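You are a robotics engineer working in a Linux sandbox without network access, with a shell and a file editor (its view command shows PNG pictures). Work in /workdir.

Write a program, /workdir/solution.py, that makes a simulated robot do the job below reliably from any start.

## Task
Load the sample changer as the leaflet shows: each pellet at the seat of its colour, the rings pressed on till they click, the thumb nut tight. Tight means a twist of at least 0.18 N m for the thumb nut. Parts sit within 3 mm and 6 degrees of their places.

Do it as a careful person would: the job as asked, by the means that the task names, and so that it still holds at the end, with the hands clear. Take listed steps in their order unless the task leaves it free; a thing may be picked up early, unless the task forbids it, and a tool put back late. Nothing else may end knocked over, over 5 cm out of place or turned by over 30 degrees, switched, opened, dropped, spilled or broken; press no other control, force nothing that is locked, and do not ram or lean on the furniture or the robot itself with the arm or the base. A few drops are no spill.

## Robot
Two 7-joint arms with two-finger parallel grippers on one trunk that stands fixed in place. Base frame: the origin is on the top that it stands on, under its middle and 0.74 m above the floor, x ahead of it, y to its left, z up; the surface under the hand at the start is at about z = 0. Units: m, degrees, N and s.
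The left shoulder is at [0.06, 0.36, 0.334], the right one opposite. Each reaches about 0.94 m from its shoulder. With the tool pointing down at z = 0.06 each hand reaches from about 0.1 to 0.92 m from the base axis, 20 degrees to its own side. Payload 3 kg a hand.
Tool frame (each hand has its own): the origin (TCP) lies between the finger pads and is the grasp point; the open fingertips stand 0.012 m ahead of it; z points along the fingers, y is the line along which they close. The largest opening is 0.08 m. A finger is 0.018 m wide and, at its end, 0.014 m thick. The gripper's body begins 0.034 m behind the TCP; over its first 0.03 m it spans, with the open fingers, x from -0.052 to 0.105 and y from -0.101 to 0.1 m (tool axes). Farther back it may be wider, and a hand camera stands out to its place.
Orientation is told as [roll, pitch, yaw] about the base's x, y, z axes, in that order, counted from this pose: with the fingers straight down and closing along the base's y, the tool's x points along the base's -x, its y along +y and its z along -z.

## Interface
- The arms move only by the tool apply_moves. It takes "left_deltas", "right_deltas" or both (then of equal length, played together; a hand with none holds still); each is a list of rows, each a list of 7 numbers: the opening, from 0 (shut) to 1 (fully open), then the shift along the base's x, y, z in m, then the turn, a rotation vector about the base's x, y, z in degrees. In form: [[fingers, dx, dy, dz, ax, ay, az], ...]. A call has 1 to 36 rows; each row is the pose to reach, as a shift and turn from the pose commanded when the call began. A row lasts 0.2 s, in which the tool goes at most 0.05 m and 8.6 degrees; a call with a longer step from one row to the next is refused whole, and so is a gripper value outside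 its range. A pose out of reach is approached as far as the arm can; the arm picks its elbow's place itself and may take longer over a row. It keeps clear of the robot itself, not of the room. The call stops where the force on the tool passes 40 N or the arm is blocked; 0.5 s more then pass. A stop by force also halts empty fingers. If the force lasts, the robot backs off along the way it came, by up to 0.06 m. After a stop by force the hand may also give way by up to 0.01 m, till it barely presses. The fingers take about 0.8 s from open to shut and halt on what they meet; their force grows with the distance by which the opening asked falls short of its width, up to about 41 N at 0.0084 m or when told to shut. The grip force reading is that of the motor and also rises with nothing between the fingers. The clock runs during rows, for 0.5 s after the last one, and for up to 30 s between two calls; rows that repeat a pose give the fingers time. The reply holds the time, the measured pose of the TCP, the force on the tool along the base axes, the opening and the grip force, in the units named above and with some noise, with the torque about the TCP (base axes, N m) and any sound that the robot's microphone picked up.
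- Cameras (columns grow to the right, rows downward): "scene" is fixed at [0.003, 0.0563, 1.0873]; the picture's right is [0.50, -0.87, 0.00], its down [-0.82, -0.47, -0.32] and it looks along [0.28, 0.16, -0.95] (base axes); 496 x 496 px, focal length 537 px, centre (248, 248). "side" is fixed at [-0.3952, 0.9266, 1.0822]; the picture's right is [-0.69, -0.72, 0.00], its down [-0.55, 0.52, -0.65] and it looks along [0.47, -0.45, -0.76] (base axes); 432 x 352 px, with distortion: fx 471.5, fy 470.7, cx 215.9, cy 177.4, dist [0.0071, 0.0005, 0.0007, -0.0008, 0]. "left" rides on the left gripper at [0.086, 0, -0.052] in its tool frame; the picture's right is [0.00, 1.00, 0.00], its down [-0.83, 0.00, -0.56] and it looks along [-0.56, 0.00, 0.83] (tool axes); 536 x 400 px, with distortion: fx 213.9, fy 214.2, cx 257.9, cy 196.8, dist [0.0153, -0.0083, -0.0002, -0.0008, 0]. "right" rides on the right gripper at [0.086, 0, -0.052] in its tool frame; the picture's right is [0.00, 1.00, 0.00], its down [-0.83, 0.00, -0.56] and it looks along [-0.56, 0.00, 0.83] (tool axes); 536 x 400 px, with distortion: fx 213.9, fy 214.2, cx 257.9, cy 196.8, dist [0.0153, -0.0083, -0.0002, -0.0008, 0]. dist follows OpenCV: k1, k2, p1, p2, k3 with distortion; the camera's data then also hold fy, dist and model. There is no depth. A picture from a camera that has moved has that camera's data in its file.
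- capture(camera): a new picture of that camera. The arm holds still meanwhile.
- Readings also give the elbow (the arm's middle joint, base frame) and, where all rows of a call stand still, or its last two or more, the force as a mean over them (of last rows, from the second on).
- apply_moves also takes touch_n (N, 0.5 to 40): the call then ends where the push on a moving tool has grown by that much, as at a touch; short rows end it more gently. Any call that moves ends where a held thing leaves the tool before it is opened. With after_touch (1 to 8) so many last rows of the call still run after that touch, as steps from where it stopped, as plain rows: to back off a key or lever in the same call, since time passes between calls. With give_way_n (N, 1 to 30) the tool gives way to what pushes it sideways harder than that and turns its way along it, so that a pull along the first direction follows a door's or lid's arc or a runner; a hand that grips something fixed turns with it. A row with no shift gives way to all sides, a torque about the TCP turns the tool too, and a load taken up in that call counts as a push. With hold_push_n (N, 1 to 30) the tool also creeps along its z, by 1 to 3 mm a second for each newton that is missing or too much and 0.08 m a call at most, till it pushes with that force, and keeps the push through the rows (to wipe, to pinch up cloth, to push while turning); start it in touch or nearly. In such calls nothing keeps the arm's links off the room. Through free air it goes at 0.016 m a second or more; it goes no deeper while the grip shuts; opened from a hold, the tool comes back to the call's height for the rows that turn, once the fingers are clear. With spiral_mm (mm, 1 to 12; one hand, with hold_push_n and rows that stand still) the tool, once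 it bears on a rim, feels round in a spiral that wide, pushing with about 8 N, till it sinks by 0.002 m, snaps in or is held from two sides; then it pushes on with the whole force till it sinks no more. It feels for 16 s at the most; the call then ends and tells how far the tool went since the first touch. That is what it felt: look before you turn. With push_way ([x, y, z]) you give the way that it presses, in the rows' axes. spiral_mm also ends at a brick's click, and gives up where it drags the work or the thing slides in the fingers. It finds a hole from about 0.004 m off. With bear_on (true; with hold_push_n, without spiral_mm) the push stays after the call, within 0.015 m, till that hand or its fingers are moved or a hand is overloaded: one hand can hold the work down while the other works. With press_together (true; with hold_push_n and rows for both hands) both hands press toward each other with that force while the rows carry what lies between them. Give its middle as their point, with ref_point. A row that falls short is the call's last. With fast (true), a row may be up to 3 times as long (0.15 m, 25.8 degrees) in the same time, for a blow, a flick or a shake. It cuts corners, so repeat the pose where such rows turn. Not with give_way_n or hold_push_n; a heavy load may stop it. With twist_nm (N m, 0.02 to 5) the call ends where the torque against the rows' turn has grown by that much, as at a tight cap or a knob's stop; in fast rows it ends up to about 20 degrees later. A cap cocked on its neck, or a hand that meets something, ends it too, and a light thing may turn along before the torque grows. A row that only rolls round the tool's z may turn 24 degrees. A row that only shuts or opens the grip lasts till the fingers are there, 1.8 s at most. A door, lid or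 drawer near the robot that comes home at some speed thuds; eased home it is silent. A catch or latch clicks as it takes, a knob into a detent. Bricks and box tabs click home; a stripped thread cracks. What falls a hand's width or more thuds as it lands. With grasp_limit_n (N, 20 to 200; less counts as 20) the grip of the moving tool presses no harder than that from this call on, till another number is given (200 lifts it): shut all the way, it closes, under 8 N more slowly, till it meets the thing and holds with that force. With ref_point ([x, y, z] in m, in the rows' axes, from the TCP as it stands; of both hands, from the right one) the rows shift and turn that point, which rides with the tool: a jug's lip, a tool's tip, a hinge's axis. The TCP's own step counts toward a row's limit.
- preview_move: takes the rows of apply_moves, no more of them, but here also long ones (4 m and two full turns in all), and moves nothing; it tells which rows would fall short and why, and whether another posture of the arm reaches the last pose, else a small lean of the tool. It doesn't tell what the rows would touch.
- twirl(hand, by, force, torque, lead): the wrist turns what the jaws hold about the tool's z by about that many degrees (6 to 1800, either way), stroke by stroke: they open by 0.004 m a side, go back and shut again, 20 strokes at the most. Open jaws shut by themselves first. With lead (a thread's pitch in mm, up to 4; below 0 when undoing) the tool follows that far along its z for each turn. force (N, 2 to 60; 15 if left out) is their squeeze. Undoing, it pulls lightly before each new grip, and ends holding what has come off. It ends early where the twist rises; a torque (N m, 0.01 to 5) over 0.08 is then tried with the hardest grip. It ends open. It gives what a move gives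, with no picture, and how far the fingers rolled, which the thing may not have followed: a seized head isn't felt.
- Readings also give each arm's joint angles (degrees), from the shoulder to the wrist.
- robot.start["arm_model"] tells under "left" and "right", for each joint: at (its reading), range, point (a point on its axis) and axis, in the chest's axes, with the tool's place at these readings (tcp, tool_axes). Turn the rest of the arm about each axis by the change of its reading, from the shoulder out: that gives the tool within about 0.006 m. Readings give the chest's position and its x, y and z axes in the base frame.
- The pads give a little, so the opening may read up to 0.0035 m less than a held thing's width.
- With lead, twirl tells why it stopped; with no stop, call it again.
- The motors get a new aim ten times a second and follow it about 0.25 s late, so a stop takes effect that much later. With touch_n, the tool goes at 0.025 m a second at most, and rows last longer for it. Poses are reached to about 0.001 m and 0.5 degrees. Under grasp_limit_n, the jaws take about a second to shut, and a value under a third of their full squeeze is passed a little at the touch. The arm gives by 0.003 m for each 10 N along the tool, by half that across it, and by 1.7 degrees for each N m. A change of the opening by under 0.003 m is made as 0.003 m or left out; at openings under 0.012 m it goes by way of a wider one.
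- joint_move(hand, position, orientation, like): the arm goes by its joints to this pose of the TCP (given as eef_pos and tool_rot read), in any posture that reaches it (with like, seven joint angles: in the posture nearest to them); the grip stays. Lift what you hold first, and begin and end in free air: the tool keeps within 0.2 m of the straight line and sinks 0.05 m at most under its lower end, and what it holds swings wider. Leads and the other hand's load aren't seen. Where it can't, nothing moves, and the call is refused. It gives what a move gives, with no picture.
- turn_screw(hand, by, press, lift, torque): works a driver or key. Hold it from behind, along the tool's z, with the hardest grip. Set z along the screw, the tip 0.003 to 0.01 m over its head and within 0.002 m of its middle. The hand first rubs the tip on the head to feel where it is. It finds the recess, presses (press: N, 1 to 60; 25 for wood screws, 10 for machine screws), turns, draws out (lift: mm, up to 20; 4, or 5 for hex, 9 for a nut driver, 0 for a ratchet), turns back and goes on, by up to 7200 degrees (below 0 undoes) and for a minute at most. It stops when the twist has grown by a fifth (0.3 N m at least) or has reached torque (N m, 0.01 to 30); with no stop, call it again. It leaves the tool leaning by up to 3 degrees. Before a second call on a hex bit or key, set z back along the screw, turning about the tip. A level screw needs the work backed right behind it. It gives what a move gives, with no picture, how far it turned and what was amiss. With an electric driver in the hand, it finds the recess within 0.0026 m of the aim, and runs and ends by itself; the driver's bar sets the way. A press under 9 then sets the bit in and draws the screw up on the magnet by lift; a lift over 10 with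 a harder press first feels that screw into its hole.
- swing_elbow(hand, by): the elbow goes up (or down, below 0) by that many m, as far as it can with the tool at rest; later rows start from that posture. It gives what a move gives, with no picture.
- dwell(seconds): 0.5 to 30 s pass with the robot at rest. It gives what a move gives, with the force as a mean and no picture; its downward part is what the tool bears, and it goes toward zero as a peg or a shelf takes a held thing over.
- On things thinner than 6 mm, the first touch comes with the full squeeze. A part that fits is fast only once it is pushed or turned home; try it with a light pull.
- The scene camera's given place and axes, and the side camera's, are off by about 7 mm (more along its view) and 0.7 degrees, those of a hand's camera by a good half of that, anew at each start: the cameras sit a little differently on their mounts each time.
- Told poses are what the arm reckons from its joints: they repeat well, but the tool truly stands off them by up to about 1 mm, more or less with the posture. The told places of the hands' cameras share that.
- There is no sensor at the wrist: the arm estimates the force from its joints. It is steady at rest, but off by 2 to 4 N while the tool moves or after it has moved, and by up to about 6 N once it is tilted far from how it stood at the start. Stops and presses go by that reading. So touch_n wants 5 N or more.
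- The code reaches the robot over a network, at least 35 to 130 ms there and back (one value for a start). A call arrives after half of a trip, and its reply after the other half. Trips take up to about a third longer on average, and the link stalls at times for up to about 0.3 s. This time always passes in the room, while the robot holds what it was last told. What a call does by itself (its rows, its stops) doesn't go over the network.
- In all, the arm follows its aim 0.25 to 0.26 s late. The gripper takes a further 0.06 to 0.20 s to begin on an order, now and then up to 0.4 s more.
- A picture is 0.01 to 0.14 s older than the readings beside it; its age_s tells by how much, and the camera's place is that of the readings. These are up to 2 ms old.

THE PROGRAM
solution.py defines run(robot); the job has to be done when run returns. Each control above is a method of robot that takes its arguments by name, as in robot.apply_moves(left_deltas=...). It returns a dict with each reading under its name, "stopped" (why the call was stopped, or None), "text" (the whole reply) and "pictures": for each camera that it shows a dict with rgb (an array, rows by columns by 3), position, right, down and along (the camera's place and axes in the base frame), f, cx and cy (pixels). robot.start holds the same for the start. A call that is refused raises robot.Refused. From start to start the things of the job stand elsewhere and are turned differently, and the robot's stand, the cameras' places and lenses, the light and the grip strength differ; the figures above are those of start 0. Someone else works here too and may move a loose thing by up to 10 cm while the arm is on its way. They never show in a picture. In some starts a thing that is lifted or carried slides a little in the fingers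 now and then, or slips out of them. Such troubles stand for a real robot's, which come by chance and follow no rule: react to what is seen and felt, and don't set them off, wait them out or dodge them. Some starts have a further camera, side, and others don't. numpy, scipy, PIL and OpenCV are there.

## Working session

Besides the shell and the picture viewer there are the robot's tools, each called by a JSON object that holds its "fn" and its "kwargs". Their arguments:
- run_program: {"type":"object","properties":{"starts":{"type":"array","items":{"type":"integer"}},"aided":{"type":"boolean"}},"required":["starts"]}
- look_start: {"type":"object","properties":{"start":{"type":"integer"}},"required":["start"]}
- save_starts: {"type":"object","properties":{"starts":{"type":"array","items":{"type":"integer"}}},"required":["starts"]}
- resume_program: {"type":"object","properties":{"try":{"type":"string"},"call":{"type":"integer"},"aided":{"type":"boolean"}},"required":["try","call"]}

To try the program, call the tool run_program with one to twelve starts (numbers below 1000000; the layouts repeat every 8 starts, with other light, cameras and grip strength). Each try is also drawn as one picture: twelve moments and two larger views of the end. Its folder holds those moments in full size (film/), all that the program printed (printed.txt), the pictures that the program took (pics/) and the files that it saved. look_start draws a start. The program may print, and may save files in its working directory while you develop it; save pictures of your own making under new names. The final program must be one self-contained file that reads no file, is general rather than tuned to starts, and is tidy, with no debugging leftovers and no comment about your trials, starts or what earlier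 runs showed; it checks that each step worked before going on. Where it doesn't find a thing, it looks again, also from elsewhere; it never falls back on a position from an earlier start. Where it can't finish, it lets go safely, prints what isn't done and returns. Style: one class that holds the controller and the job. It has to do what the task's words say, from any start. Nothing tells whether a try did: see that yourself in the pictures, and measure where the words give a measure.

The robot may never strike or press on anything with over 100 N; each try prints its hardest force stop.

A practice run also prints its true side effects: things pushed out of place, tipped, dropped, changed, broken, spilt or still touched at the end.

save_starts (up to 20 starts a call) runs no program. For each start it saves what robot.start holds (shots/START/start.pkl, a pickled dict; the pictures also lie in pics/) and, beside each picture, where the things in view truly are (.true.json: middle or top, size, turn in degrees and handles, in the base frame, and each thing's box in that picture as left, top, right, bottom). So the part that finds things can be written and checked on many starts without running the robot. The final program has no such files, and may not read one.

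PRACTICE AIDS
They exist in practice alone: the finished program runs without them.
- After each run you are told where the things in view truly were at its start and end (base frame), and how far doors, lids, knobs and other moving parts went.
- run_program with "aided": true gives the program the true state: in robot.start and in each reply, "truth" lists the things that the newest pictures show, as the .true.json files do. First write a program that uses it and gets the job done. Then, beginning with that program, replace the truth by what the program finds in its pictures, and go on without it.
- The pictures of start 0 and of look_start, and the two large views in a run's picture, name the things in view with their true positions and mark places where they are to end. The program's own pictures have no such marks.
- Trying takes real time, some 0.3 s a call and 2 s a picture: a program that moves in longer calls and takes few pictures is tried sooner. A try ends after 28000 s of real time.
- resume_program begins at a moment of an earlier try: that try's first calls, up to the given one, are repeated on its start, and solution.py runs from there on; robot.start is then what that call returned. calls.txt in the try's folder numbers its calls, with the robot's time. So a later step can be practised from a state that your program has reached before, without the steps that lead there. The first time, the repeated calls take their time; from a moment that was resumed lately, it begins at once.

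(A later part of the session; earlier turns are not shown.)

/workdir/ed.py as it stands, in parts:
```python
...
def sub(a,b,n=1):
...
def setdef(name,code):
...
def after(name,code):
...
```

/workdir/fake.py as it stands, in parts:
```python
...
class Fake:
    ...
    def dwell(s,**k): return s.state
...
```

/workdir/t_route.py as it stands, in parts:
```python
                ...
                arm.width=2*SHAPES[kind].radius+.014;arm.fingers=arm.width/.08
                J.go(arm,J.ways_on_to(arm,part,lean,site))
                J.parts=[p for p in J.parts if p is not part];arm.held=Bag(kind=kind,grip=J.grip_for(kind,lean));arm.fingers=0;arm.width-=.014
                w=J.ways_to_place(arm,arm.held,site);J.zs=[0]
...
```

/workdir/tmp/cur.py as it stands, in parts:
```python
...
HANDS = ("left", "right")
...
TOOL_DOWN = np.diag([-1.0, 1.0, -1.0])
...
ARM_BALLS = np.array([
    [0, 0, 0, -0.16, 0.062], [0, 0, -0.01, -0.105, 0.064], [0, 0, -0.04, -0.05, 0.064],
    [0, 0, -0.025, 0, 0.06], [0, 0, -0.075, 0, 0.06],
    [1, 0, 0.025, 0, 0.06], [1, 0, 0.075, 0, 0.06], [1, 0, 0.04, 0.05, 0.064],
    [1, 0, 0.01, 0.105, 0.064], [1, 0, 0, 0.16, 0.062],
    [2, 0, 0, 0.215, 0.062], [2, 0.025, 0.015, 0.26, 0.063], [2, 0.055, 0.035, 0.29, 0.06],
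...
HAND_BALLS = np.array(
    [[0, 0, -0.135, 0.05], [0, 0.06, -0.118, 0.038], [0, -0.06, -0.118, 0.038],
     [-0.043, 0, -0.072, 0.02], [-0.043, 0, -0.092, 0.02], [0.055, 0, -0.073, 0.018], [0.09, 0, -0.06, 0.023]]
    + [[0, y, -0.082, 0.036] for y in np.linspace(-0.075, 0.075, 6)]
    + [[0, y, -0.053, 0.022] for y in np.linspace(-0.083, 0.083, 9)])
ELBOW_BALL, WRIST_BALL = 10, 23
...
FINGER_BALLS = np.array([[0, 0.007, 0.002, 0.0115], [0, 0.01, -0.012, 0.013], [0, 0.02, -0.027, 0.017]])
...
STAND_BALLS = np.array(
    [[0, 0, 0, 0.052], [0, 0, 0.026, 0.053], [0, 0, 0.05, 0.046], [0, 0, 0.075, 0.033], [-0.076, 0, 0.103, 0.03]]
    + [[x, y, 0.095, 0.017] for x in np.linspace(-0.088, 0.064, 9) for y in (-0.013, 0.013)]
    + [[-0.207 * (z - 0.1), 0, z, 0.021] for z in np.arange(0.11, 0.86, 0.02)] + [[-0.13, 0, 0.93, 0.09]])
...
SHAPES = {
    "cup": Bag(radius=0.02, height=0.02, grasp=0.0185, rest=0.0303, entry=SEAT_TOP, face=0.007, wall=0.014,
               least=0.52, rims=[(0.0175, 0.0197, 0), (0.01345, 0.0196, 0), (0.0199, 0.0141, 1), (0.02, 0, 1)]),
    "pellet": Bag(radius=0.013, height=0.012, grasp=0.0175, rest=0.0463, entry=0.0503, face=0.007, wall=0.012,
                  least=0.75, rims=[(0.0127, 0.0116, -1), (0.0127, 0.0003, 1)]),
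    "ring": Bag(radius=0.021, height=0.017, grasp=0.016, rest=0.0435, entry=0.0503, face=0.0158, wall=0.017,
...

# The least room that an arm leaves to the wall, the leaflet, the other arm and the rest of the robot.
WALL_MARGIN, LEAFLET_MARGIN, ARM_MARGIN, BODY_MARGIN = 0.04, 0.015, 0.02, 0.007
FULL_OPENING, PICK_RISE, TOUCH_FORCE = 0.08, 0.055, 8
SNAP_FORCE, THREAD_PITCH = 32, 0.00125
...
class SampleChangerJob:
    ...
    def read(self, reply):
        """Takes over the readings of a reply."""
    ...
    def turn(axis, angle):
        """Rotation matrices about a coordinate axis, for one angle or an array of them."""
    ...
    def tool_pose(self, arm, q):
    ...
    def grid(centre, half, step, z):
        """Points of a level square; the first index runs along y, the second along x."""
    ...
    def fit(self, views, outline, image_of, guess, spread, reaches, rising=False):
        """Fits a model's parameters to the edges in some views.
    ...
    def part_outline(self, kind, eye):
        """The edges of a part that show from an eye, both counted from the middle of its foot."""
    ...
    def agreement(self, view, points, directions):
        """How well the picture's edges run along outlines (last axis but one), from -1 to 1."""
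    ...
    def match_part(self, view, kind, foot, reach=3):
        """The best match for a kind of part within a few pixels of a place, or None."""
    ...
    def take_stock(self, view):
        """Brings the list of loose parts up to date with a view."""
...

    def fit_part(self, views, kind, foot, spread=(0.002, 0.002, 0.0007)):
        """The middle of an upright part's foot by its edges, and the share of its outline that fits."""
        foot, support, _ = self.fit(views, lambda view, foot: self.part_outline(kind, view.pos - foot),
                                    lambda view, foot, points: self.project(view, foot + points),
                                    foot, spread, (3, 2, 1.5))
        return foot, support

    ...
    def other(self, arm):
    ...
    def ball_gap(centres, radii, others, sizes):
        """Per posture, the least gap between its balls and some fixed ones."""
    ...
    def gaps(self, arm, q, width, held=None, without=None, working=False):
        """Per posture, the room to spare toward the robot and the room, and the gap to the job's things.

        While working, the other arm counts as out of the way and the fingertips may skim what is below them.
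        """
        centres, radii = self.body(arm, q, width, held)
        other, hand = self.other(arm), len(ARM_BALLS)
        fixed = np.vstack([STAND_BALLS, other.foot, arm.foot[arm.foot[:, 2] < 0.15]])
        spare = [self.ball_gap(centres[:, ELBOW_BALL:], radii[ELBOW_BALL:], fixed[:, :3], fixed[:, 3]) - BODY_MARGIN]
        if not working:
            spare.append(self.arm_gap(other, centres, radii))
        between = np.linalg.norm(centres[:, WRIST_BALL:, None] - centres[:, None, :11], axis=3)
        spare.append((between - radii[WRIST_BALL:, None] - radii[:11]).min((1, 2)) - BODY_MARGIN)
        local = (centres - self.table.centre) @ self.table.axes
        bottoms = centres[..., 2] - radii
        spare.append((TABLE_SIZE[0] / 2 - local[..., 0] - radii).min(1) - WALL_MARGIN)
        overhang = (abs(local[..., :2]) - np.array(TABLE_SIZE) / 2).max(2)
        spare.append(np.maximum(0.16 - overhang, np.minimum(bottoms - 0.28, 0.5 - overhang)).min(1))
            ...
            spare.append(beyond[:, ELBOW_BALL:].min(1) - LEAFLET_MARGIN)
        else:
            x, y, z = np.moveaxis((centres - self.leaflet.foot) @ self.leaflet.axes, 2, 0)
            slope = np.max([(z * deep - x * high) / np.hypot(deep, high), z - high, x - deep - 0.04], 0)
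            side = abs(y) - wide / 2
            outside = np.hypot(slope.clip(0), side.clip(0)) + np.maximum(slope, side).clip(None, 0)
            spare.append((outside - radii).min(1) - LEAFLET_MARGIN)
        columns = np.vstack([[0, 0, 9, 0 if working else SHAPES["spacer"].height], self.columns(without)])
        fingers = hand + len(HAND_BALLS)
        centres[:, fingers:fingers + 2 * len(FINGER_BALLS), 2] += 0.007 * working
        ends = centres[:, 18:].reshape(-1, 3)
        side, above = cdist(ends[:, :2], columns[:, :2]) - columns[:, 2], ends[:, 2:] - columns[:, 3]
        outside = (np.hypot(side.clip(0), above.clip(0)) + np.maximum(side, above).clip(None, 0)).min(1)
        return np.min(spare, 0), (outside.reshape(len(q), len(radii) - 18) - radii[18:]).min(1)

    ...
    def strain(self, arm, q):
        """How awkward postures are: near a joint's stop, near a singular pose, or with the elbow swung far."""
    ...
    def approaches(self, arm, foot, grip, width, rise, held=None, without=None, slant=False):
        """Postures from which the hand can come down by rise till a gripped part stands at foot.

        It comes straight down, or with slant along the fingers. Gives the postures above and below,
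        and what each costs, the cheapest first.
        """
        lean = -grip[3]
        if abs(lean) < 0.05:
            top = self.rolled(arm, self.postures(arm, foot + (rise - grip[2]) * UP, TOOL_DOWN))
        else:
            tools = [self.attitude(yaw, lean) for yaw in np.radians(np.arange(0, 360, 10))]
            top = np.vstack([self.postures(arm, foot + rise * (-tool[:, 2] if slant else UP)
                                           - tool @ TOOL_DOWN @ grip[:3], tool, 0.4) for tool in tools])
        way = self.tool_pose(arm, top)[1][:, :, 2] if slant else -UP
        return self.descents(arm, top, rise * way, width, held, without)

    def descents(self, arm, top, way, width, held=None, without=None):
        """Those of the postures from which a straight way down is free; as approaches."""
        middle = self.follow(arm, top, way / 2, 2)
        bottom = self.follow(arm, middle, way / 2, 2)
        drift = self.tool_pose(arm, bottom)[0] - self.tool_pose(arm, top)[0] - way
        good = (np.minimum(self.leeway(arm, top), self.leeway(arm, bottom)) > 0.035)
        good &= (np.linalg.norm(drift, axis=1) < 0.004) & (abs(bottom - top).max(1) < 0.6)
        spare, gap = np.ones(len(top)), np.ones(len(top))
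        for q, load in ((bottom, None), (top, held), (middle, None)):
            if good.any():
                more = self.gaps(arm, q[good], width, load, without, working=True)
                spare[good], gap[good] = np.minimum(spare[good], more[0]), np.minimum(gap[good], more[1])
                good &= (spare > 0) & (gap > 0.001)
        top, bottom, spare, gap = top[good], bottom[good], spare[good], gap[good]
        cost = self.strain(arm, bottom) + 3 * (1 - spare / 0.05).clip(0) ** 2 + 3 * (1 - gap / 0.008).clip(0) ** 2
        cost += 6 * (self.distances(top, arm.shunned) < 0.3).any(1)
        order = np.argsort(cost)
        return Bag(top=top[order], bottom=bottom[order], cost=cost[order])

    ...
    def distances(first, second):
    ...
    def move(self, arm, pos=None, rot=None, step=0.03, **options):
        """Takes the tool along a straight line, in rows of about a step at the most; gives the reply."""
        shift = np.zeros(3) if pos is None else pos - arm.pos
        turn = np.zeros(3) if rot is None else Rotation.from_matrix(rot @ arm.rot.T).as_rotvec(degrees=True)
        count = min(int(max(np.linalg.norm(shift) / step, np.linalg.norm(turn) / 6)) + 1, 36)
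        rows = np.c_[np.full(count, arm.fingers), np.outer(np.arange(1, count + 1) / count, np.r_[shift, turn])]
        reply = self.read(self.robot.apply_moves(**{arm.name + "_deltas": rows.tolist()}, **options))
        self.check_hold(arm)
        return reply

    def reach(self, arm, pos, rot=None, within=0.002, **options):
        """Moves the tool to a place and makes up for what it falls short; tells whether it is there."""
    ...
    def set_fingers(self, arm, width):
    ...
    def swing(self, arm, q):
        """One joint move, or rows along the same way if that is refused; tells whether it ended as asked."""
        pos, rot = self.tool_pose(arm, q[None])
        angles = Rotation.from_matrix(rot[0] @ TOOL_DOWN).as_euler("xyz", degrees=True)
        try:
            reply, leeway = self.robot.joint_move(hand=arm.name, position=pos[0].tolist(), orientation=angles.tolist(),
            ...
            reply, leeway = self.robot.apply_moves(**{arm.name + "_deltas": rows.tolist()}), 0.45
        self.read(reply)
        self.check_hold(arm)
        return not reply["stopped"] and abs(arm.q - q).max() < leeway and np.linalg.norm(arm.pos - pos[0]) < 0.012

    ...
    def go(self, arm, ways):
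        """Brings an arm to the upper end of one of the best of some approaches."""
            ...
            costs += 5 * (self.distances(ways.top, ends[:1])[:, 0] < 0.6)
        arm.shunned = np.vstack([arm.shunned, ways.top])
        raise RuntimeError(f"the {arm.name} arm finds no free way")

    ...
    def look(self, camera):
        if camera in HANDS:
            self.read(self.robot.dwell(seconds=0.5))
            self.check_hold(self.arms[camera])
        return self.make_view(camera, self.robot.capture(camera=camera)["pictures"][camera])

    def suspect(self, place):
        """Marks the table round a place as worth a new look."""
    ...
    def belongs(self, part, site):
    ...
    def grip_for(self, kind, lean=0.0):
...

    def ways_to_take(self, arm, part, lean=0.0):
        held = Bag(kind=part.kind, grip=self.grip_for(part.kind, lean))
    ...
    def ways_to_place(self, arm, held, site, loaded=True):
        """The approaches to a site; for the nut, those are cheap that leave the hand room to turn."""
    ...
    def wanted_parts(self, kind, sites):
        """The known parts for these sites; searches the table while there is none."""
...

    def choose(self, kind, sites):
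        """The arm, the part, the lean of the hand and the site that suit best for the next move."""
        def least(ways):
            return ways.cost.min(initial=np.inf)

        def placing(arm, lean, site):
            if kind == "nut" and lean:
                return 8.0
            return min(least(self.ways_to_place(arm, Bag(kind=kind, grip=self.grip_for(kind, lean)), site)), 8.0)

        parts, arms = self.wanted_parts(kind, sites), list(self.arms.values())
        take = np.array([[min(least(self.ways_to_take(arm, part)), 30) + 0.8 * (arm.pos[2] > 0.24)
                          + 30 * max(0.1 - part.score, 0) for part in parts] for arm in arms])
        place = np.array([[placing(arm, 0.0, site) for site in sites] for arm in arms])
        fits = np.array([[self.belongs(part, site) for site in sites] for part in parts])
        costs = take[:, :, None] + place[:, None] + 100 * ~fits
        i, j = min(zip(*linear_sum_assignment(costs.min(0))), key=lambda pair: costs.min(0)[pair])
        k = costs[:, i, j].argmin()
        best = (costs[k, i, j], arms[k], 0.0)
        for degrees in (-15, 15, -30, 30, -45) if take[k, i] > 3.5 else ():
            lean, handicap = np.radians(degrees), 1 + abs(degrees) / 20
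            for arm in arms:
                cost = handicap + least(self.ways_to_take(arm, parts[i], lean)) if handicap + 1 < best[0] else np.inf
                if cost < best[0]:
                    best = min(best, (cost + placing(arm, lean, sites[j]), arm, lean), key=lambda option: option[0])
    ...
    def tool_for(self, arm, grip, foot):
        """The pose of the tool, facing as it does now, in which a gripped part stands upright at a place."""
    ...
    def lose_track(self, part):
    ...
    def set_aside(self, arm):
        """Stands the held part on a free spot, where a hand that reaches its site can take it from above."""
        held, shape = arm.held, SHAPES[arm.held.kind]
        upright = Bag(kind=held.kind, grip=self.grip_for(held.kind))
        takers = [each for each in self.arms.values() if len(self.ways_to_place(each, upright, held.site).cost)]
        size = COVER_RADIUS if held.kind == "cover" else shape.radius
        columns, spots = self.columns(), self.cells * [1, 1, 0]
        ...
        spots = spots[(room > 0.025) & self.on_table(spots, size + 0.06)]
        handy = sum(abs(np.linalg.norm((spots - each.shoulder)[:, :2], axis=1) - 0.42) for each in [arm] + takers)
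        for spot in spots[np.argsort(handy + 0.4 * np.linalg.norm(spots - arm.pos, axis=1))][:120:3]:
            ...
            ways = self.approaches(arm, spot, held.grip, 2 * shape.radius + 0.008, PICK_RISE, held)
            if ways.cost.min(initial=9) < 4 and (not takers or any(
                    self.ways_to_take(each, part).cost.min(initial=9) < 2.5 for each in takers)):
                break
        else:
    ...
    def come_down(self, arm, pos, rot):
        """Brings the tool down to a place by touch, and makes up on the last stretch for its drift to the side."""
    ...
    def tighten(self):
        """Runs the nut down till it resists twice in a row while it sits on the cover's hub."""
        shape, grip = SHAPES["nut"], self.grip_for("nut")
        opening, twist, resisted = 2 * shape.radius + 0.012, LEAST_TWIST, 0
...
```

```bash
cd /workdir; cat > e3.py <<'EOF'
from ed import *
sub('''               least=0.52, rims=[(0.0175, 0.0197, 0), (0.01345, 0.0196, 0), (0.0199, 0.0141, 1), (0.02, 0, 1)]),''',
'''               least=0.5, rims=[(0.0175, 0.0197, 0), (0.01345, 0.0196, 0), (0.01345, 0.016, -1), (0.0175, 0.0143, 1),
                                (0.0199, 0.0141, 1), (0.02, 0, 1)]),''')
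sub('''# The least room that an arm leaves to the wall, the leaflet, the other arm and the rest of the robot.
WALL_MARGIN, LEAFLET_MARGIN, ARM_MARGIN, BODY_MARGIN = 0.04, 0.015, 0.02, 0.007
''','''# The least room that an arm leaves to the wall, the leaflet, the stand, the other arm's outer links, the links
# near a shoulder, and the arms' feet, round which the robot keeps a wide berth by itself.
WALL_MARGIN, LEAFLET_MARGIN, STAND_MARGIN, ARM_MARGIN, BODY_MARGIN, FOOT_MARGIN = 0.04, 0.015, 0.005, 0.02, 0.011, 0.032
''')
sub('''        fixed = np.vstack([STAND_BALLS, other.foot, arm.foot[arm.foot[:, 2] < 0.15]])
        spare = [self.ball_gap(centres[:, ELBOW_BALL:], radii[ELBOW_BALL:], fixed[:, :3], fixed[:, 3]) - BODY_MARGIN]
''','''        low = arm.foot[:, 2] < 0.15
        spare = [self.ball_gap(centres[:, ELBOW_BALL:limit], radii[ELBOW_BALL:limit], fixed[:, :3], fixed[:, 3] + margin)
                 for fixed, margin, limit in (
                     (STAND_BALLS, STAND_MARGIN, None), (other.foot, BODY_MARGIN, None),
                     (np.vstack([arm.foot[low], other.foot[low]]), FOOT_MARGIN, load))]
''')
sub('''        other, hand = self.other(arm), len(ARM_BALLS)
''','''        other, hand = self.other(arm), len(ARM_BALLS)
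        fingers = hand + len(HAND_BALLS)
        load = fingers + 2 * len(FINGER_BALLS)
''')
sub('''        fingers = hand + len(HAND_BALLS)
        centres[:, fingers:fingers + 2 * len(FINGER_BALLS), 2] += 0.007 * working
''','''        centres[:, fingers:load, 2] += 0.007 * working
''')
sub('''        cost = self.strain(arm, bottom) + 3 * (1 - spare / 0.05).clip(0) ** 2 + 3 * (1 - gap / 0.008).clip(0) ** 2
        cost += 6 * (self.distances(top, arm.shunned) < 0.3).any(1)
''','''        cost = self.strain(arm, bottom) + 2 * (1 - spare / 0.04).clip(0) ** 2 + 8 * (1 - spare / 0.013).clip(0)
        cost += 3 * (1 - gap / 0.008).clip(0) ** 2 + self.bad_luck(arm, top)
''')
after('descents','''
    def bad_luck(self, arm, q):
        """A cost for postures, and for poses of the tool, like those from which something went wrong before."""
        (pos, rot), (places, turns) = self.tool_pose(arm, q), self.tool_pose(arm, arm.shunned)
        alike = (cdist(pos, places) < 0.015) & (cdist(rot.reshape(-1, 9), turns.reshape(-1, 9)) < 0.3)
        return 3 * (self.distances(q, arm.shunned) < 0.3).sum(1) + 5 * alike.sum(1)
''')
sub('''        arm.shunned = np.vstack([arm.shunned, ways.top])
''','''        arm.shunned = np.vstack([arm.shunned, ways.top[np.argsort(ways.cost)[:6]]])
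''')
after('fit_part','''
    def locate(self, view, kind, foot, reach):
        """Like fit_part, for a part that may be some way off: of the best few matches, the one that fits best."""
        shifts = self.grid((0, 0), reach, 0.0008, 0)
        points, directions = self.part_outline(kind, view.pos - foot)
        scores = self.agreement(view, foot + shifts[:, :, None] + points, directions)
        peaks = scores == maximum_filter(scores, 3)
        fits = [self.fit_part([view], kind, foot + shift) for shift in shifts[peaks][np.argsort(-scores[peaks])[:3]]]
        return max(fits, key=lambda fit: fit[1] + self.agreement(view, fit[0] + points, directions))
''')
setdef('check_hold','''
    def check_hold(self, arm, reply):
        """Raises if the part has left the fingers, and marks where to look for it."""
        if arm.held and (arm.width < 2 * SHAPES[arm.held.kind].radius - 0.008 or "left the" in str(reply["stopped"])):
            kind, arm.held = arm.held.kind, None
            self.suspect(arm.pos)
            raise RuntimeError(f"the {kind} slipped out of the fingers")
''')
sub('''        self.check_hold(arm)
        return reply''','''        self.check_hold(arm, reply)
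        return reply''')
sub('''        self.read(reply)
        self.check_hold(arm)
''','''        self.check_hold(arm, self.read(reply))
''')
sub('''            self.read(self.robot.dwell(seconds=0.5))
            self.check_hold(self.arms[camera])
''','''            self.check_hold(self.arms[camera], self.read(self.robot.dwell(seconds=0.5)))
''')
setdef('grip_for','''
    def grips_for(self, kind):
        """The grips that a part can be taken with, the upright one first; the last two reach farthest."""
        grips = [np.array([0, 0, -SHAPES[kind].grasp, 0])]
        for degrees, ahead in ((-15, 0), (15, 0), (-30, 0), (30, 0), (-45, 0), (30, 0.005), (-45, -0.005)):
            lean = np.radians(degrees)
            grips.append(np.r_[self.turn("y", lean) @ [ahead, 0, -SHAPES[kind].grasp - 0.002], lean])
        return grips
''')
setdef('ways_to_take','''
    def ways_to_take(self, arm, part, grip):
        opening = 2 * SHAPES[part.kind].radius + 0.014
        return self.approaches(arm, part.foot, grip, opening, PICK_RISE, Bag(kind=part.kind, grip=grip), part, True)
''')
setdef('ways_on_to','''
    def ways_on_to(self, arm, part, grip, site):
        """The ways to take a part, with the cost of going on from each to its site."""
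        ways = self.ways_to_take(arm, part, grip)
        later = self.ways_to_place(arm, Bag(kind=part.kind, grip=grip), site)
        ways.cost += (self.distances(ways.top, later.top) + later.cost).min(1, initial=12)
        return ways

    def placing_costs(self, kind, site, grips):
        """Per arm and grip, what it costs to put a part at a site; the nut takes an upright hand."""
        return np.array([[np.inf if kind == "nut" and grip[3] else
                          self.ways_to_place(arm, Bag(kind=kind, grip=grip), site).cost.min(initial=np.inf)
                          for grip in grips] for arm in self.arms.values()])
''')
setdef('choose','''
    def choose(self, kind, sites):
        """The arm, the part, the grip and the site that suit best for the next move.

        A part that one grip can't both take and place is set down on the way for another.
        """
        def costs_of(parts, sites, grips):
            take = np.array([[[self.ways_to_take(arm, part, grip).cost.min(initial=60) + 0.8 * (arm.pos[2] > 0.24)
                               + 30 * max(0.1 - part.score, 0) for grip in grips] for arm in arms] for part in parts])
            place = np.array([self.placing_costs(kind, site, grips) for site in sites])
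            place = np.minimum(place, 7 + place.min((1, 2), keepdims=True)).clip(0, 60)
            return take[:, None] + place + [(index > 0) + index / 3 for index in range(len(grips))]

        parts, arms, grips = self.wanted_parts(kind, sites), list(self.arms.values()), self.grips_for(kind)
        costs = costs_of(parts, sites, grips[:1])
        least = costs.min((2, 3)) + 200 * ~np.array([[self.belongs(part, site) for site in sites] for part in parts])
        i, j = min(zip(*linear_sum_assignment(least)), key=lambda pair: least[pair])
        costs = costs[i, j] if least[i, j] < 5.5 else costs_of([parts[i]], [sites[j]], grips)[0, 0]
        if costs.min() >= 60:
            self.lose_track(parts[i])
            raise RuntimeError(f"no hand can get at the {kind}")
        arm, grip = np.unravel_index(costs.argmin(), costs.shape)
        return arms[arm], parts[i], grips[grip], sites[j]
''')
setdef('take','''
    def take(self, arm, part, grip, site):
        """Picks a part up; raises if it isn't where it was seen, or isn't caught."""
        kind, shape = part.kind, SHAPES[part.kind]
        opening = 2 * shape.radius + 0.014
        for _ in range(3):
            planned = part.foot.copy()
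            self.set_fingers(arm, opening)
            self.go(arm, self.ways_on_to(arm, part, grip, site))
            above = self.look(arm.name)
            self.take_stock(above)
            if part.kind != kind or not self.belongs(part, site):
                raise RuntimeError(f"what was taken for a {kind} is another part")
            found = self.match_part(above, kind, part.foot, 9)
            if not found or found.score < 0:
                self.lose_track(part)
                raise RuntimeError(f"the {kind} isn't where it was seen")
            part.foot, _ = self.locate(above, kind, found.foot, 0.0056)
            if np.linalg.norm(part.foot - planned) < 0.008:
                break
        pos, rot = self.tool_for(arm, grip, part.foot)
        top, start = pos - PICK_RISE * rot[:, 2], arm.q
        if not self.come_down(arm, pos, rot):
            arm.shunned = np.vstack([arm.shunned, start])
            self.reach(arm, top)
            raise RuntimeError(f"the fingers didn't get round the {kind}")
        foot, support = self.locate(self.look(arm.name), kind, part.foot, 0.0048)
        self.set_fingers(arm, 0)
        if abs(arm.width - 2 * shape.radius + 0.001) > 0.004:
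            arm.shunned = np.vstack([arm.shunned, start])
            self.set_fingers(arm, opening)
            self.reach(arm, top)
            raise RuntimeError(f"the {kind} wasn't caught")
        offset = ((foot if support > 0.4 else part.foot) - arm.pos) @ arm.rot @ TOOL_DOWN
        self.parts = [known for known in self.parts if known is not part]
        arm.held = Bag(kind=kind, colour=part.colour, grip=np.r_[offset * [1, 0, 1], grip[3]], site=site, tries=0)
        self.reach(arm, top, within=0.005, step=0.015)
''')
sub('''        upright = Bag(kind=held.kind, grip=self.grip_for(held.kind))
        takers = [each for each in self.arms.values() if len(self.ways_to_place(each, upright, held.site).cost)]
''','''        grips = self.grips_for(held.kind)
        costs = self.placing_costs(held.kind, held.site, grips) + np.arange(len(grips))
        taker, grip = np.unravel_index(costs.argmin(), costs.shape)
        taker, grip = self.arms[HANDS[taker]], grips[grip]
''')
sub('''for each in [arm] + takers)''','''for each in (arm, taker))''')
sub('''            if ways.cost.min(initial=9) < 4 and (not takers or any(
                    self.ways_to_take(each, part).cost.min(initial=9) < 2.5 for each in takers)):
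''','''            if ways.cost.min(initial=9) < 4 and self.ways_to_take(taker, part, grip).cost.min(initial=9) < 3.5:
''')
sub('''"""Stands the held part on a free spot, where a hand that reaches its site can take it from above."""''','''"""Stands the held part on a free spot, where it can be taken with the grip that suits its site best."""''')
sub('''SHAPES["nut"], self.grip_for("nut")''','''SHAPES["nut"], self.grips_for("nut")[0]''')
EOF
python e3.py; grep -n "grip_for\|check_hold" src/*; cat t_route.py fake.py rt.sh
```

```text
src/f_move.py:11:        self.check_hold(arm, reply)
src/f_move.py:26:    def check_hold(self, arm, reply):
src/f_move.py:70:        self.check_hold(arm, self.read(reply))
src/f_move.py:115:            self.check_hold(self.arms[camera], self.read(self.robot.dwell(seconds=0.5)))
from t_plan import *
class Kin:
    Refused=ZeroDivisionError
def kin(J):
    J.legs=0;J.len=0
    def swing(arm,q):
        J.len+=abs(q-arm.q).max();J.legs+=1;arm.q=q;p,r=J.tool_pose(arm,q[None]);arm.pos,arm.rot=p[0],r[0];J.zs.append(p[0,2]);return True
    J.swing=swing;J.zs=[]
    r0=J.route;J.fails=0
    def route(*a):
        r=r0(*a);J.fails+=r is None;return r
    J.route=route
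for i in [RUNS[int(a)] for a in sys.argv[1:]] or RUNS:
    J=world(i);kin(J);t0=time.time();out=[]
    J.bare=np.ones(len(J.cells),bool);J.unseen=np.ones(len(J.cells))
    def look_elsewhere(*a): raise RuntimeError('none')
    J.look_elsewhere=look_elsewhere
    for a in J.arms.values():
        J.swing(a,J.follow(a,a.q[None],(0.34-a.pos[2])*UP)[0])
    for a in J.arms.values(): J.go(a,J.over_changer(a))
    for kind in SHAPES:
        while J.open_sites(kind):
            t=time.time();J.legs=J.fails=0;site=J.open_sites(kind)[0];part=None
            try:
                arm,part,lean,site=J.choose(kind,J.open_sites(kind))
                arm.width=2*SHAPES[kind].radius+.014;arm.fingers=arm.width/.08
                J.go(arm,J.ways_on_to(arm,part,lean,site))
                J.parts=[p for p in J.parts if p is not part];arm.held=Bag(kind=kind,grip=J.grip_for(kind,lean));arm.fingers=0;arm.width-=.014
                w=J.ways_to_place(arm,arm.held,site);J.zs=[0]
                if len(w.cost) and not(kind=='nut' and lean): J.go(arm,w);r=''
                else: r='RELAY'
                out.append('%s%s%s:%d%s z%.0f %.0fs%s'%(kind[:2],arm.name[0].upper(),'%+d'%np.degrees(lean*1.001) if lean else '',J.legs,'f'*J.fails,100*max(J.zs),time.time()-t,r))
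            except RuntimeError as e: out.append('!!%s %s %s'%(kind,e,part and part.foot))
            for a in J.arms.values(): a.held=None
            J.sites[site].append(kind)
    print('L%d'%(i%8),'%.0fs len %.0f'%(time.time()-t0,J.len),' | '.join(out),flush=True)
# kinematic stand-in: joint moves succeed exactly, pictures are the start pictures (only to shake out errors)
from lib import *
import traceback
class Fake:
    Refused=ZeroDivisionError
    def __init__(s,i): s.start=load(i); s.state={k:v for k,v in s.start.items() if k!='pictures'}; s.state['stopped']=None
    def joint_move(s,hand,position,orientation,like):
        s.state.update({hand+'_eef_pos':position,hand+'_tool_rot':orientation,hand+'_joint angles':like});print('jm',hand,np.round(position,2),np.round(orientation));return s.state
    def apply_moves(s,**k): return s.state
    def dwell(s,**k): return s.state
    def capture(s,camera): return s.start
if __name__=='__main__':
    J=SampleChangerJob(Fake(int(sys.argv[1])));t=time.time()
    try: J.survey()
    except Exception: traceback.print_exc()
    print(time.time()-t)
export OMP_NUM_THREADS=1 OPENBLAS_NUM_THREADS=1; (python t_route.py 0 1 2 3 > tmp/r1.txt 2>&1 & sleep 1; python t_route.py 4 5 6 7 > tmp/r2.txt 2>&1; wait); cat tmp/r1.txt tmp/r2.txt | cut -c1-${1:-600}
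```

```bash
cd /workdir; ls; wc -l src/*; cat t_route.py; cat rt.sh
```

```text
__pycache__
ba.py
ba2.py
build.py
chk.py
chk2.py
dev0.py
devtail.py
dims.py
e1.py
e2.py
e3.py
ed.py
fake.py
geo.py
hist.py
k0.py
kt.py
kt2.py
lib.py
mk_takes.py
mont.py
off.py
pics
pp.py
probe_guard.py
rp.py
rt.sh
runs
shots
show.py
solution.py
src
st1.py
start0
t1.py
t2.py
t3.py
t4.py
t5.py
t6.py
t7.py
t8.py
t9.py
t_ch.py
t_d2.py
t_det.py
t_dim.py
t_leaf.py
t_plan.py
t_plan2.py
t_pole.py
t_room.py
t_route.py
t_stat.py
t_tab.py
t_takes.py
tmp
topview.py
truth.py
v1.py
   50 src/a_const.py
   44 src/a_head.py
   43 src/a_init.py
  100 src/b_kin.py
  237 src/c_view.py
  384 src/d_find.py
  259 src/e_plan.py
  243 src/f_move.py
  391 src/g_job.py
 1751 total
from t_plan import *
class Kin:
    Refused=ZeroDivisionError
def kin(J):
    J.legs=0;J.len=0
    def swing(arm,q):
        J.len+=abs(q-arm.q).max();J.legs+=1;arm.q=q;p,r=J.tool_pose(arm,q[None]);arm.pos,arm.rot=p[0],r[0];J.zs.append(p[0,2]);return True
    J.swing=swing;J.zs=[]
    r0=J.route;J.fails=0
    def route(*a):
        r=r0(*a);J.fails+=r is None;return r
    J.route=route
for i in [RUNS[int(a)] for a in sys.argv[1:]] or RUNS:
    J=world(i);kin(J);t0=time.time();out=[]
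    J.bare=np.ones(len(J.cells),bool);J.unseen=np.ones(len(J.cells))
    def look_elsewhere(*a): raise RuntimeError('none')
    J.look_elsewhere=look_elsewhere
    for a in J.arms.values():
        J.swing(a,J.follow(a,a.q[None],(0.34-a.pos[2])*UP)[0])
    for a in J.arms.values(): J.go(a,J.over_changer(a))
    for kind in SHAPES:
        while J.open_sites(kind):
            t=time.time();J.legs=J.fails=0;site=J.open_sites(kind)[0];part=None
            try:
                arm,part,lean,site=J.choose(kind,J.open_sites(kind))
                arm.width=2*SHAPES[kind].radius+.014;arm.fingers=arm.width/.08
                J.go(arm,J.ways_on_to(arm,part,lean,site))
                J.parts=[p for p in J.parts if p is not part];arm.held=Bag(kind=kind,grip=J.grip_for(kind,lean));arm.fingers=0;arm.width-=.014
                w=J.ways_to_place(arm,arm.held,site);J.zs=[0]
                if len(w.cost) and not(kind=='nut' and lean): J.go(arm,w);r=''
                else: r='RELAY'
                out.append('%s%s%s:%d%s z%.0f %.0fs%s'%(kind[:2],arm.name[0].upper(),'%+d'%np.degrees(lean*1.001) if lean else '',J.legs,'f'*J.fails,100*max(J.zs),time.time()-t,r))
            except RuntimeError as e: out.append('!!%s %s %s'%(kind,e,part and part.foot))
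            for a in J.arms.values(): a.held=None
            J.sites[site].append(kind)
    print('L%d'%(i%8),'%.0fs len %.0f'%(time.time()-t0,J.len),' | '.join(out),flush=True)
export OMP_NUM_THREADS=1 OPENBLAS_NUM_THREADS=1; (python t_route.py 0 1 2 3 > tmp/r1.txt 2>&1 & sleep 1; python t_route.py 4 5 6 7 > tmp/r2.txt 2>&1; wait); cat tmp/r1.txt tmp/r2.txt | cut -c1-${1:-600}
```

```bash
cd /workdir; cat src/a_head* src/a_const* src/a_init* src/b_kin*
```

```text
"""Loads the sample changer: cups, pellets, snap rings, spacer, dust cover, thumb nut.

Lengths are in m and angles in radians unless a name or the robot's interface says degrees.
"""
from types import SimpleNamespace as Bag

import cv2
import numpy as np
from scipy.ndimage import maximum_filter
from scipy.optimize import least_squares, linear_sum_assignment
from scipy.spatial.distance import cdist
from scipy.spatial.transform import Rotation

HANDS = ("left", "right")
UP = np.array([0.0, 0.0, 1.0])
TOOL_DOWN = np.diag([-1.0, 1.0, -1.0])

# The right arm stretched straight up, seen from its shoulder; the left arm is its mirror image.
JOINT_AXES = "zyzyzyz"
UPPER_ARM, ELBOW_OFFSET, FOREARM = 0.316, 0.0825, 0.384
JOINT_POINTS = np.array([[0, 0, 0], [0, 0, 0], [0, 0, UPPER_ARM], [ELBOW_OFFSET, 0, UPPER_ARM],
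                         [0, 0, 0.7], [0, 0, 0.7], [-0.088, 0, 0.7]])
TOOL_POINT = np.array([-0.088, 0.0, 0.907])
# Balls that enclose the links: link, x, y, z, radius.
ARM_BALLS = np.array([
    [0, 0, 0, -0.16, 0.062], [0, 0, -0.01, -0.105, 0.064], [0, 0, -0.04, -0.05, 0.064],
    [0, 0, -0.025, 0, 0.06], [0, 0, -0.075, 0, 0.06],
    [1, 0, 0.025, 0, 0.06], [1, 0, 0.075, 0, 0.06], [1, 0, 0.04, 0.05, 0.064],
    [1, 0, 0.01, 0.105, 0.064], [1, 0, 0, 0.16, 0.062],
    [2, 0, 0, 0.215, 0.062], [2, 0.025, 0.015, 0.26, 0.063], [2, 0.055, 0.035, 0.29, 0.06],
    [2, 0.0825, 0.06, 0.316, 0.057], [2, 0.0825, 0, 0.316, 0.062],
    [3, 0.0825, -0.06, 0.316, 0.057], [3, 0.05, -0.035, 0.348, 0.06], [3, 0.015, -0.01, 0.39, 0.063],
    [4, 0, 0, 0.445, 0.062], [4, 0, 0.015, 0.495, 0.06], [4, 0, 0.055, 0.54, 0.047],
    [4, 0, 0.08, 0.59, 0.044], [4, 0, 0.085, 0.64, 0.046], [4, 0, 0.08, 0.7, 0.055],
    [4, 0, 0.035, 0.7, 0.056],
    [5, 0, -0.008, 0.7, 0.056], [5, -0.045, -0.005, 0.695, 0.056], [5, -0.088, 0, 0.655, 0.052],
    [5, -0.088, 0, 0.715, 0.051]])
# Balls that enclose the gripper and its camera, in the tool frame: x, y, z, radius.
HAND_BALLS = np.array(
    [[0, 0, -0.135, 0.05], [0, 0.06, -0.118, 0.038], [0, -0.06, -0.118, 0.038],
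     [-0.043, 0, -0.072, 0.02], [-0.043, 0, -0.092, 0.02], [0.055, 0, -0.073, 0.018], [0.09, 0, -0.06, 0.023]]
    + [[0, y, -0.082, 0.036] for y in np.linspace(-0.075, 0.075, 6)]
    + [[0, y, -0.053, 0.022] for y in np.linspace(-0.083, 0.083, 9)])
ELBOW_BALL, WRIST_BALL = 10, 23
# Balls for one finger, with y counted from its pad: a coarse set to plan with, a close one to mask pictures.
FINGER_BALLS = np.array([[0, 0.007, 0.002, 0.0115], [0, 0.01, -0.012, 0.013], [0, 0.02, -0.027, 0.017]])
FINGER_OUTLINE = np.array(
    [[x, 0.0075, z, 0.009] for x in (-0.004, 0.004) for z in (0.007, -0.002, -0.009)]
    + [[x, y, z, 0.012] for x in (-0.004, 0.004) for y, z in ((0.014, -0.017), (0.022, -0.027), (0.03, -0.036))])
# The stand between the arms with its mast, and the foot of an arm as seen from below its shoulder.
STAND_BALLS = np.array(
    [[0, 0, 0, 0.052], [0, 0, 0.026, 0.053], [0, 0, 0.05, 0.046], [0, 0, 0.075, 0.033], [-0.076, 0, 0.103, 0.03]]
    + [[x, y, 0.095, 0.017] for x in np.linspace(-0.088, 0.064, 9) for y in (-0.013, 0.013)]
    + [[-0.207 * (z - 0.1), 0, z, 0.021] for z in np.arange(0.11, 0.86, 0.02)] + [[-0.13, 0, 0.93, 0.09]])
FOOT_BALLS = np.array([[0, 0, z, max(0.064, 0.075 - 0.11 * z)] for z in np.arange(0, 0.34, 0.033)]
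                      + [[x, y, 0.02, 0.066] for x in (-0.05, -0.095) for y in (-0.035, 0.035)]
                      + [[-0.06, 0, 0.06, 0.07]])

TABLE_SIZE = (0.85, 1.36)
TABLE_TINT = 0.33
LEAFLET_SIZE = (0.42, 0.148, 0.262)
EDGE_FLOOR = 0.2

PLATE_RADIUS, PLATE_TOP, SEAT_TOP, STUD_TOP = 0.09, 0.0303, 0.035, 0.091
SEAT_CIRCLE, SEAT_INNER, SEAT_OUTER = 0.061, 0.0203, 0.0255
HUES = {"red": 3, "yellow": 48, "green": 135, "blue": 215, "purple": 283}
# The parts in the leaflet's order, each as it stands: its size, the height of the grasp point, the heights of
# its foot when in place and where it can first meet a rim, a radius at which its top shows its colour, the height
# of its wall, the least match that counts, and its rims: radius, height, the side that shows (0 all, 1 near, -1 far).
SHAPES = {
    "cup": Bag(radius=0.02, height=0.02, grasp=0.0185, rest=0.0303, entry=SEAT_TOP, face=0.007, wall=0.014,
               least=0.5, rims=[(0.0175, 0.0197, 0), (0.01345, 0.0196, 0), (0.01345, 0.016, -1), (0.0175, 0.0143, 1),
                                (0.0199, 0.0141, 1), (0.02, 0, 1)]),
    "pellet": Bag(radius=0.013, height=0.012, grasp=0.0175, rest=0.0463, entry=0.0503, face=0.007, wall=0.012,
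                  least=0.75, rims=[(0.0127, 0.0116, -1), (0.0127, 0.0003, 1)]),
    "ring": Bag(radius=0.021, height=0.017, grasp=0.016, rest=0.0435, entry=0.0503, face=0.0158, wall=0.017,
                least=0.66, rims=[(0.02095, 0.0169, 0), (0.0104, 0.0169, 0), (0.021, 0.0006, 1)]),
    "spacer": Bag(radius=0.011, height=0.034, grasp=0.032, rest=0.0303, entry=STUD_TOP, face=0.008, wall=0.034,
                  least=0.6, rims=[(0.0109, 0.034, 0), (0.00425, 0.0334, 0), (0.011, 0.0008, 1)]),
    "cover": Bag(radius=0.0158, height=0.018, grasp=0.018, rest=0.0643, entry=STUD_TOP, face=0.0105, wall=0.018,
                 least=0.6, rims=[(0.01575, 0.018, 0), (0.0045, 0.018, 0), (0.0158, 0.004, 1)]),
    "nut": Bag(radius=0.015, height=0.019, grasp=0.016, rest=0.0823, entry=STUD_TOP, face=0.007, wall=0.016,
               least=0.7, rims=[(0.0129, 0.019, 0), (0.0147, 0.0005, 1)])}
SEATS, STUD = range(5), 5
COVER_RADIUS, CARD_TOP = 0.088, 0.006

# The least room that an arm leaves to the wall, the leaflet, the stand, the other arm's outer links, the links
# near a shoulder, and the arms' feet, round which the robot keeps a wide berth by itself.
WALL_MARGIN, LEAFLET_MARGIN, STAND_MARGIN, ARM_MARGIN, BODY_MARGIN, FOOT_MARGIN = 0.04, 0.015, 0.005, 0.02, 0.011, 0.032
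FULL_OPENING, PICK_RISE, TOUCH_FORCE = 0.08, 0.055, 8
SNAP_FORCE, THREAD_PITCH = 32, 0.00125
# The twist for the nut keeps below what the pads can pass on with the grip that they have.
LEAST_TWIST, MOST_TWIST, TWIST_PER_SQUEEZE = 0.22, 0.3, 0.0088
JOINT_WEIGHTS = np.array([1, 1, 0.8, 0.8, 0.5, 0.5, 0.25])


class SampleChangerJob:
    """Controller and job."""

    def __init__(self, robot):
        self.robot = robot
        self.gains = {}
        self.table = self.leaflet = self.changer = None
        self.cells = self.unseen = self.bare = None
        self.random = np.random.default_rng(0)
        self.parts = []
        self.sites = [[] for _ in range(6)]
        self.tight = False
        self.clicks = 0
        start = robot.start
        self.arms = {}
        for name in HANDS:
            model = start["arm_model"][name]
            limits = np.radians(model["range"])
            shoulder = np.array(model["point"][0]) + start["chest position"]
            self.arms[name] = Bag(name=name, mirror=np.array([1, -1 if name == "left" else 1, 1.0]),
                                  shoulder=shoulder, low=limits[:, 0], high=limits[:, 1],
                                  foot=FOOT_BALLS + [shoulder[0], shoulder[1], 0, 0],
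                                  calibration=np.zeros(6), calibrated=False, held=None, fingers=1.0,
                                  stations=None, lens=None, shunned=np.zeros((0, 7)))
        self.read(start)
        for arm in self.arms.values():
            picture = start["pictures"][arm.name]
            arm.mount_pos = arm.rot.T @ (np.array(picture["position"]) - arm.pos)
            arm.mount_rot = arm.rot.T @ self.camera_axes(picture)

    def read(self, reply):
        """Takes over the readings of a reply."""
        for name, arm in self.arms.items():
            if name + "_eef_pos" in reply:
                arm.pos = np.array(reply[name + "_eef_pos"], float)
                arm.rot = Rotation.from_euler("xyz", reply[name + "_tool_rot"], degrees=True).as_matrix() @ TOOL_DOWN
                arm.q = np.radians(reply[name + "_joint angles"])
                arm.width = reply[name + "_gripper_width"]
                arm.squeeze = reply[name + "_grasp_force"]
        self.clicks += "snap" in str(reply.get("heard"))
        return reply
    # ---------------------------------------------------------------- kinematics

    @staticmethod
    def turn(axis, angle):
        """Rotation matrices about a coordinate axis, for one angle or an array of them."""
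        angle = np.asarray(angle, float)
        k = "xyz".index(axis)
        i, j = (k + 1) % 3, (k + 2) % 3
        rot = np.zeros(angle.shape + (3, 3))
        rot[..., k, k] = 1
        rot[..., i, i] = rot[..., j, j] = np.cos(angle)
        rot[..., j, i] = np.sin(angle)
        rot[..., i, j] = -rot[..., j, i]
        return rot

    def attitude(self, yaw, pitch=0.0):
        """Tool axes with the camera looking toward yaw; a positive pitch leans it to look more steeply."""
        return self.turn("z", yaw) @ self.turn("y", pitch) @ TOOL_DOWN

    def links(self, q):
        """Rotation and shift of each link from the stretched pose, for postures q (n by 7)."""
        rot, shift = np.tile(np.eye(3), (len(q), 1, 1)), np.zeros((len(q), 3))
        rots, shifts = [], []
        for i, axis in enumerate(JOINT_AXES):
            turned = rot @ self.turn(axis, q[:, i])
            shift = shift + (rot - turned) @ JOINT_POINTS[i]
            rot = turned
            rots.append(rot)
            shifts.append(shift)
        return np.stack(rots, 1), np.stack(shifts, 1)

    def tool_pose(self, arm, q):
        rots, shifts = self.links(q)
        pos = (rots[:, 6] @ TOOL_POINT + shifts[:, 6]) * arm.mirror + arm.shoulder
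        return pos, rots[:, 6] * np.outer(arm.mirror, arm.mirror)

    def postures(self, arm, pos, rot, spacing=0.25):
        """Postures for a pose of the tool, spaced along the swing of the elbow; the last joint may be out of range."""
        q7 = np.radians(np.arange(-180, 180, 0.5))
        rot6 = (rot * np.outer(arm.mirror, arm.mirror)) @ self.turn("z", -q7)
        wrist = (pos - arm.shoulder) * arm.mirror - rot6 @ (TOOL_POINT - JOINT_POINTS[5])
        a, b, c = ELBOW_OFFSET, UPPER_ARM, FOREARM
        bend = ((wrist ** 2).sum(1) - 2 * a * a - b * b - c * c) / (2 * np.hypot(b * c - a * a, a * (b + c)))
        q4 = np.arctan2(a * (b + c), b * c - a * a) + np.arccos(bend.clip(-1, 1))
        u, v = a * np.cos(q4) - b * np.sin(q4) - a, a * np.sin(q4) + b * np.cos(q4) + c
        local = np.einsum("nji,nj->ni", rot6, wrist)
        sine = -local[:, 1] / u
        first = np.arcsin(sine.clip(-1, 1))
        found = []
        for q5 in (first, np.pi - first):
            q6 = np.arctan2(u * np.cos(q5), v) - np.arctan2(local[:, 0], local[:, 2])
            rot3 = rot6 @ self.turn("y", -q6) @ self.turn("z", -q5) @ self.turn("y", -q4)
            for side in (1, -1):
                found.append(np.c_[np.arctan2(side * rot3[:, 1, 2], side * rot3[:, 0, 2]),
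                                   side * np.arccos(rot3[:, 2, 2].clip(-1, 1)),
                                   np.arctan2(side * rot3[:, 2, 1], -side * rot3[:, 2, 0]), q4, q5, q6, q7])
        q = (np.vstack(found) - arm.low) % (2 * np.pi) + arm.low
        q = q[np.tile((abs(bend) < 1) & (abs(sine) < 1), 4) & (self.leeway(arm, q, 6) > 0.04)]
        q = q[np.argsort(abs(np.sin(q[:, 4] / 2)))]
        kept = []
        while len(q):
            kept.append(q[0])
            q = q[abs(q - q[0])[:, :6].max(1) > spacing]
        return np.reshape(kept, (-1, 7))

    @staticmethod
    def leeway(arm, q, joints=7):
        """The least angle by which a joint can still turn."""
        return np.minimum(q - arm.low, arm.high - q)[:, :joints].min(1)

    def rolled(self, arm, q, step=12):
        """Each posture with the last joint at angles all over its range."""
        rolls = np.arange(arm.low[6] + 0.12, arm.high[6] - 0.11, np.radians(step))
        return np.c_[np.repeat(q[:, :6], len(rolls), 0), np.tile(rolls, len(q))]

    def jacobian(self, q):
        rots, shifts = self.links(q)
        axes = np.stack([rots[:, i, :, "xyz".index(axis)] for i, axis in enumerate(JOINT_AXES)], 1)
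        points = np.einsum("nijk,ik->nij", rots, JOINT_POINTS) + shifts
        tip = rots[:, 6] @ TOOL_POINT + shifts[:, 6]
        return np.concatenate([np.cross(axes, tip[:, None] - points), axes], 2).transpose(0, 2, 1)

    def follow(self, arm, q, shift, steps=4):
        """The postures that the least joint motion leads to while the tool is shifted in a straight line."""
        twist = np.zeros((len(q), 6, 1))
        twist[:, :3, 0] = shift * arm.mirror / steps
        for _ in range(steps):
            jac = self.jacobian(q)
            gram = jac @ jac.transpose(0, 2, 1) + 1e-5 * np.eye(6)
            q = q + (jac.transpose(0, 2, 1) @ np.linalg.solve(gram, twist))[..., 0]
        return q

    def balls(self, arm, q):
        """Centres and radii of the balls that enclose an arm and its gripper, without the fingers."""
        rots, shifts = self.links(q)
        link = np.r_[ARM_BALLS[:, 0].astype(int), np.full(len(HAND_BALLS), 6)]
        local = np.vstack([ARM_BALLS[:, 1:4], HAND_BALLS[:, :3] + TOOL_POINT])
        centres = np.einsum("nbjk,bk->nbj", rots[:, link], local) + shifts[:, link]
        return centres * arm.mirror + arm.shoulder, np.r_[ARM_BALLS[:, 4], HAND_BALLS[:, 3]]
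```

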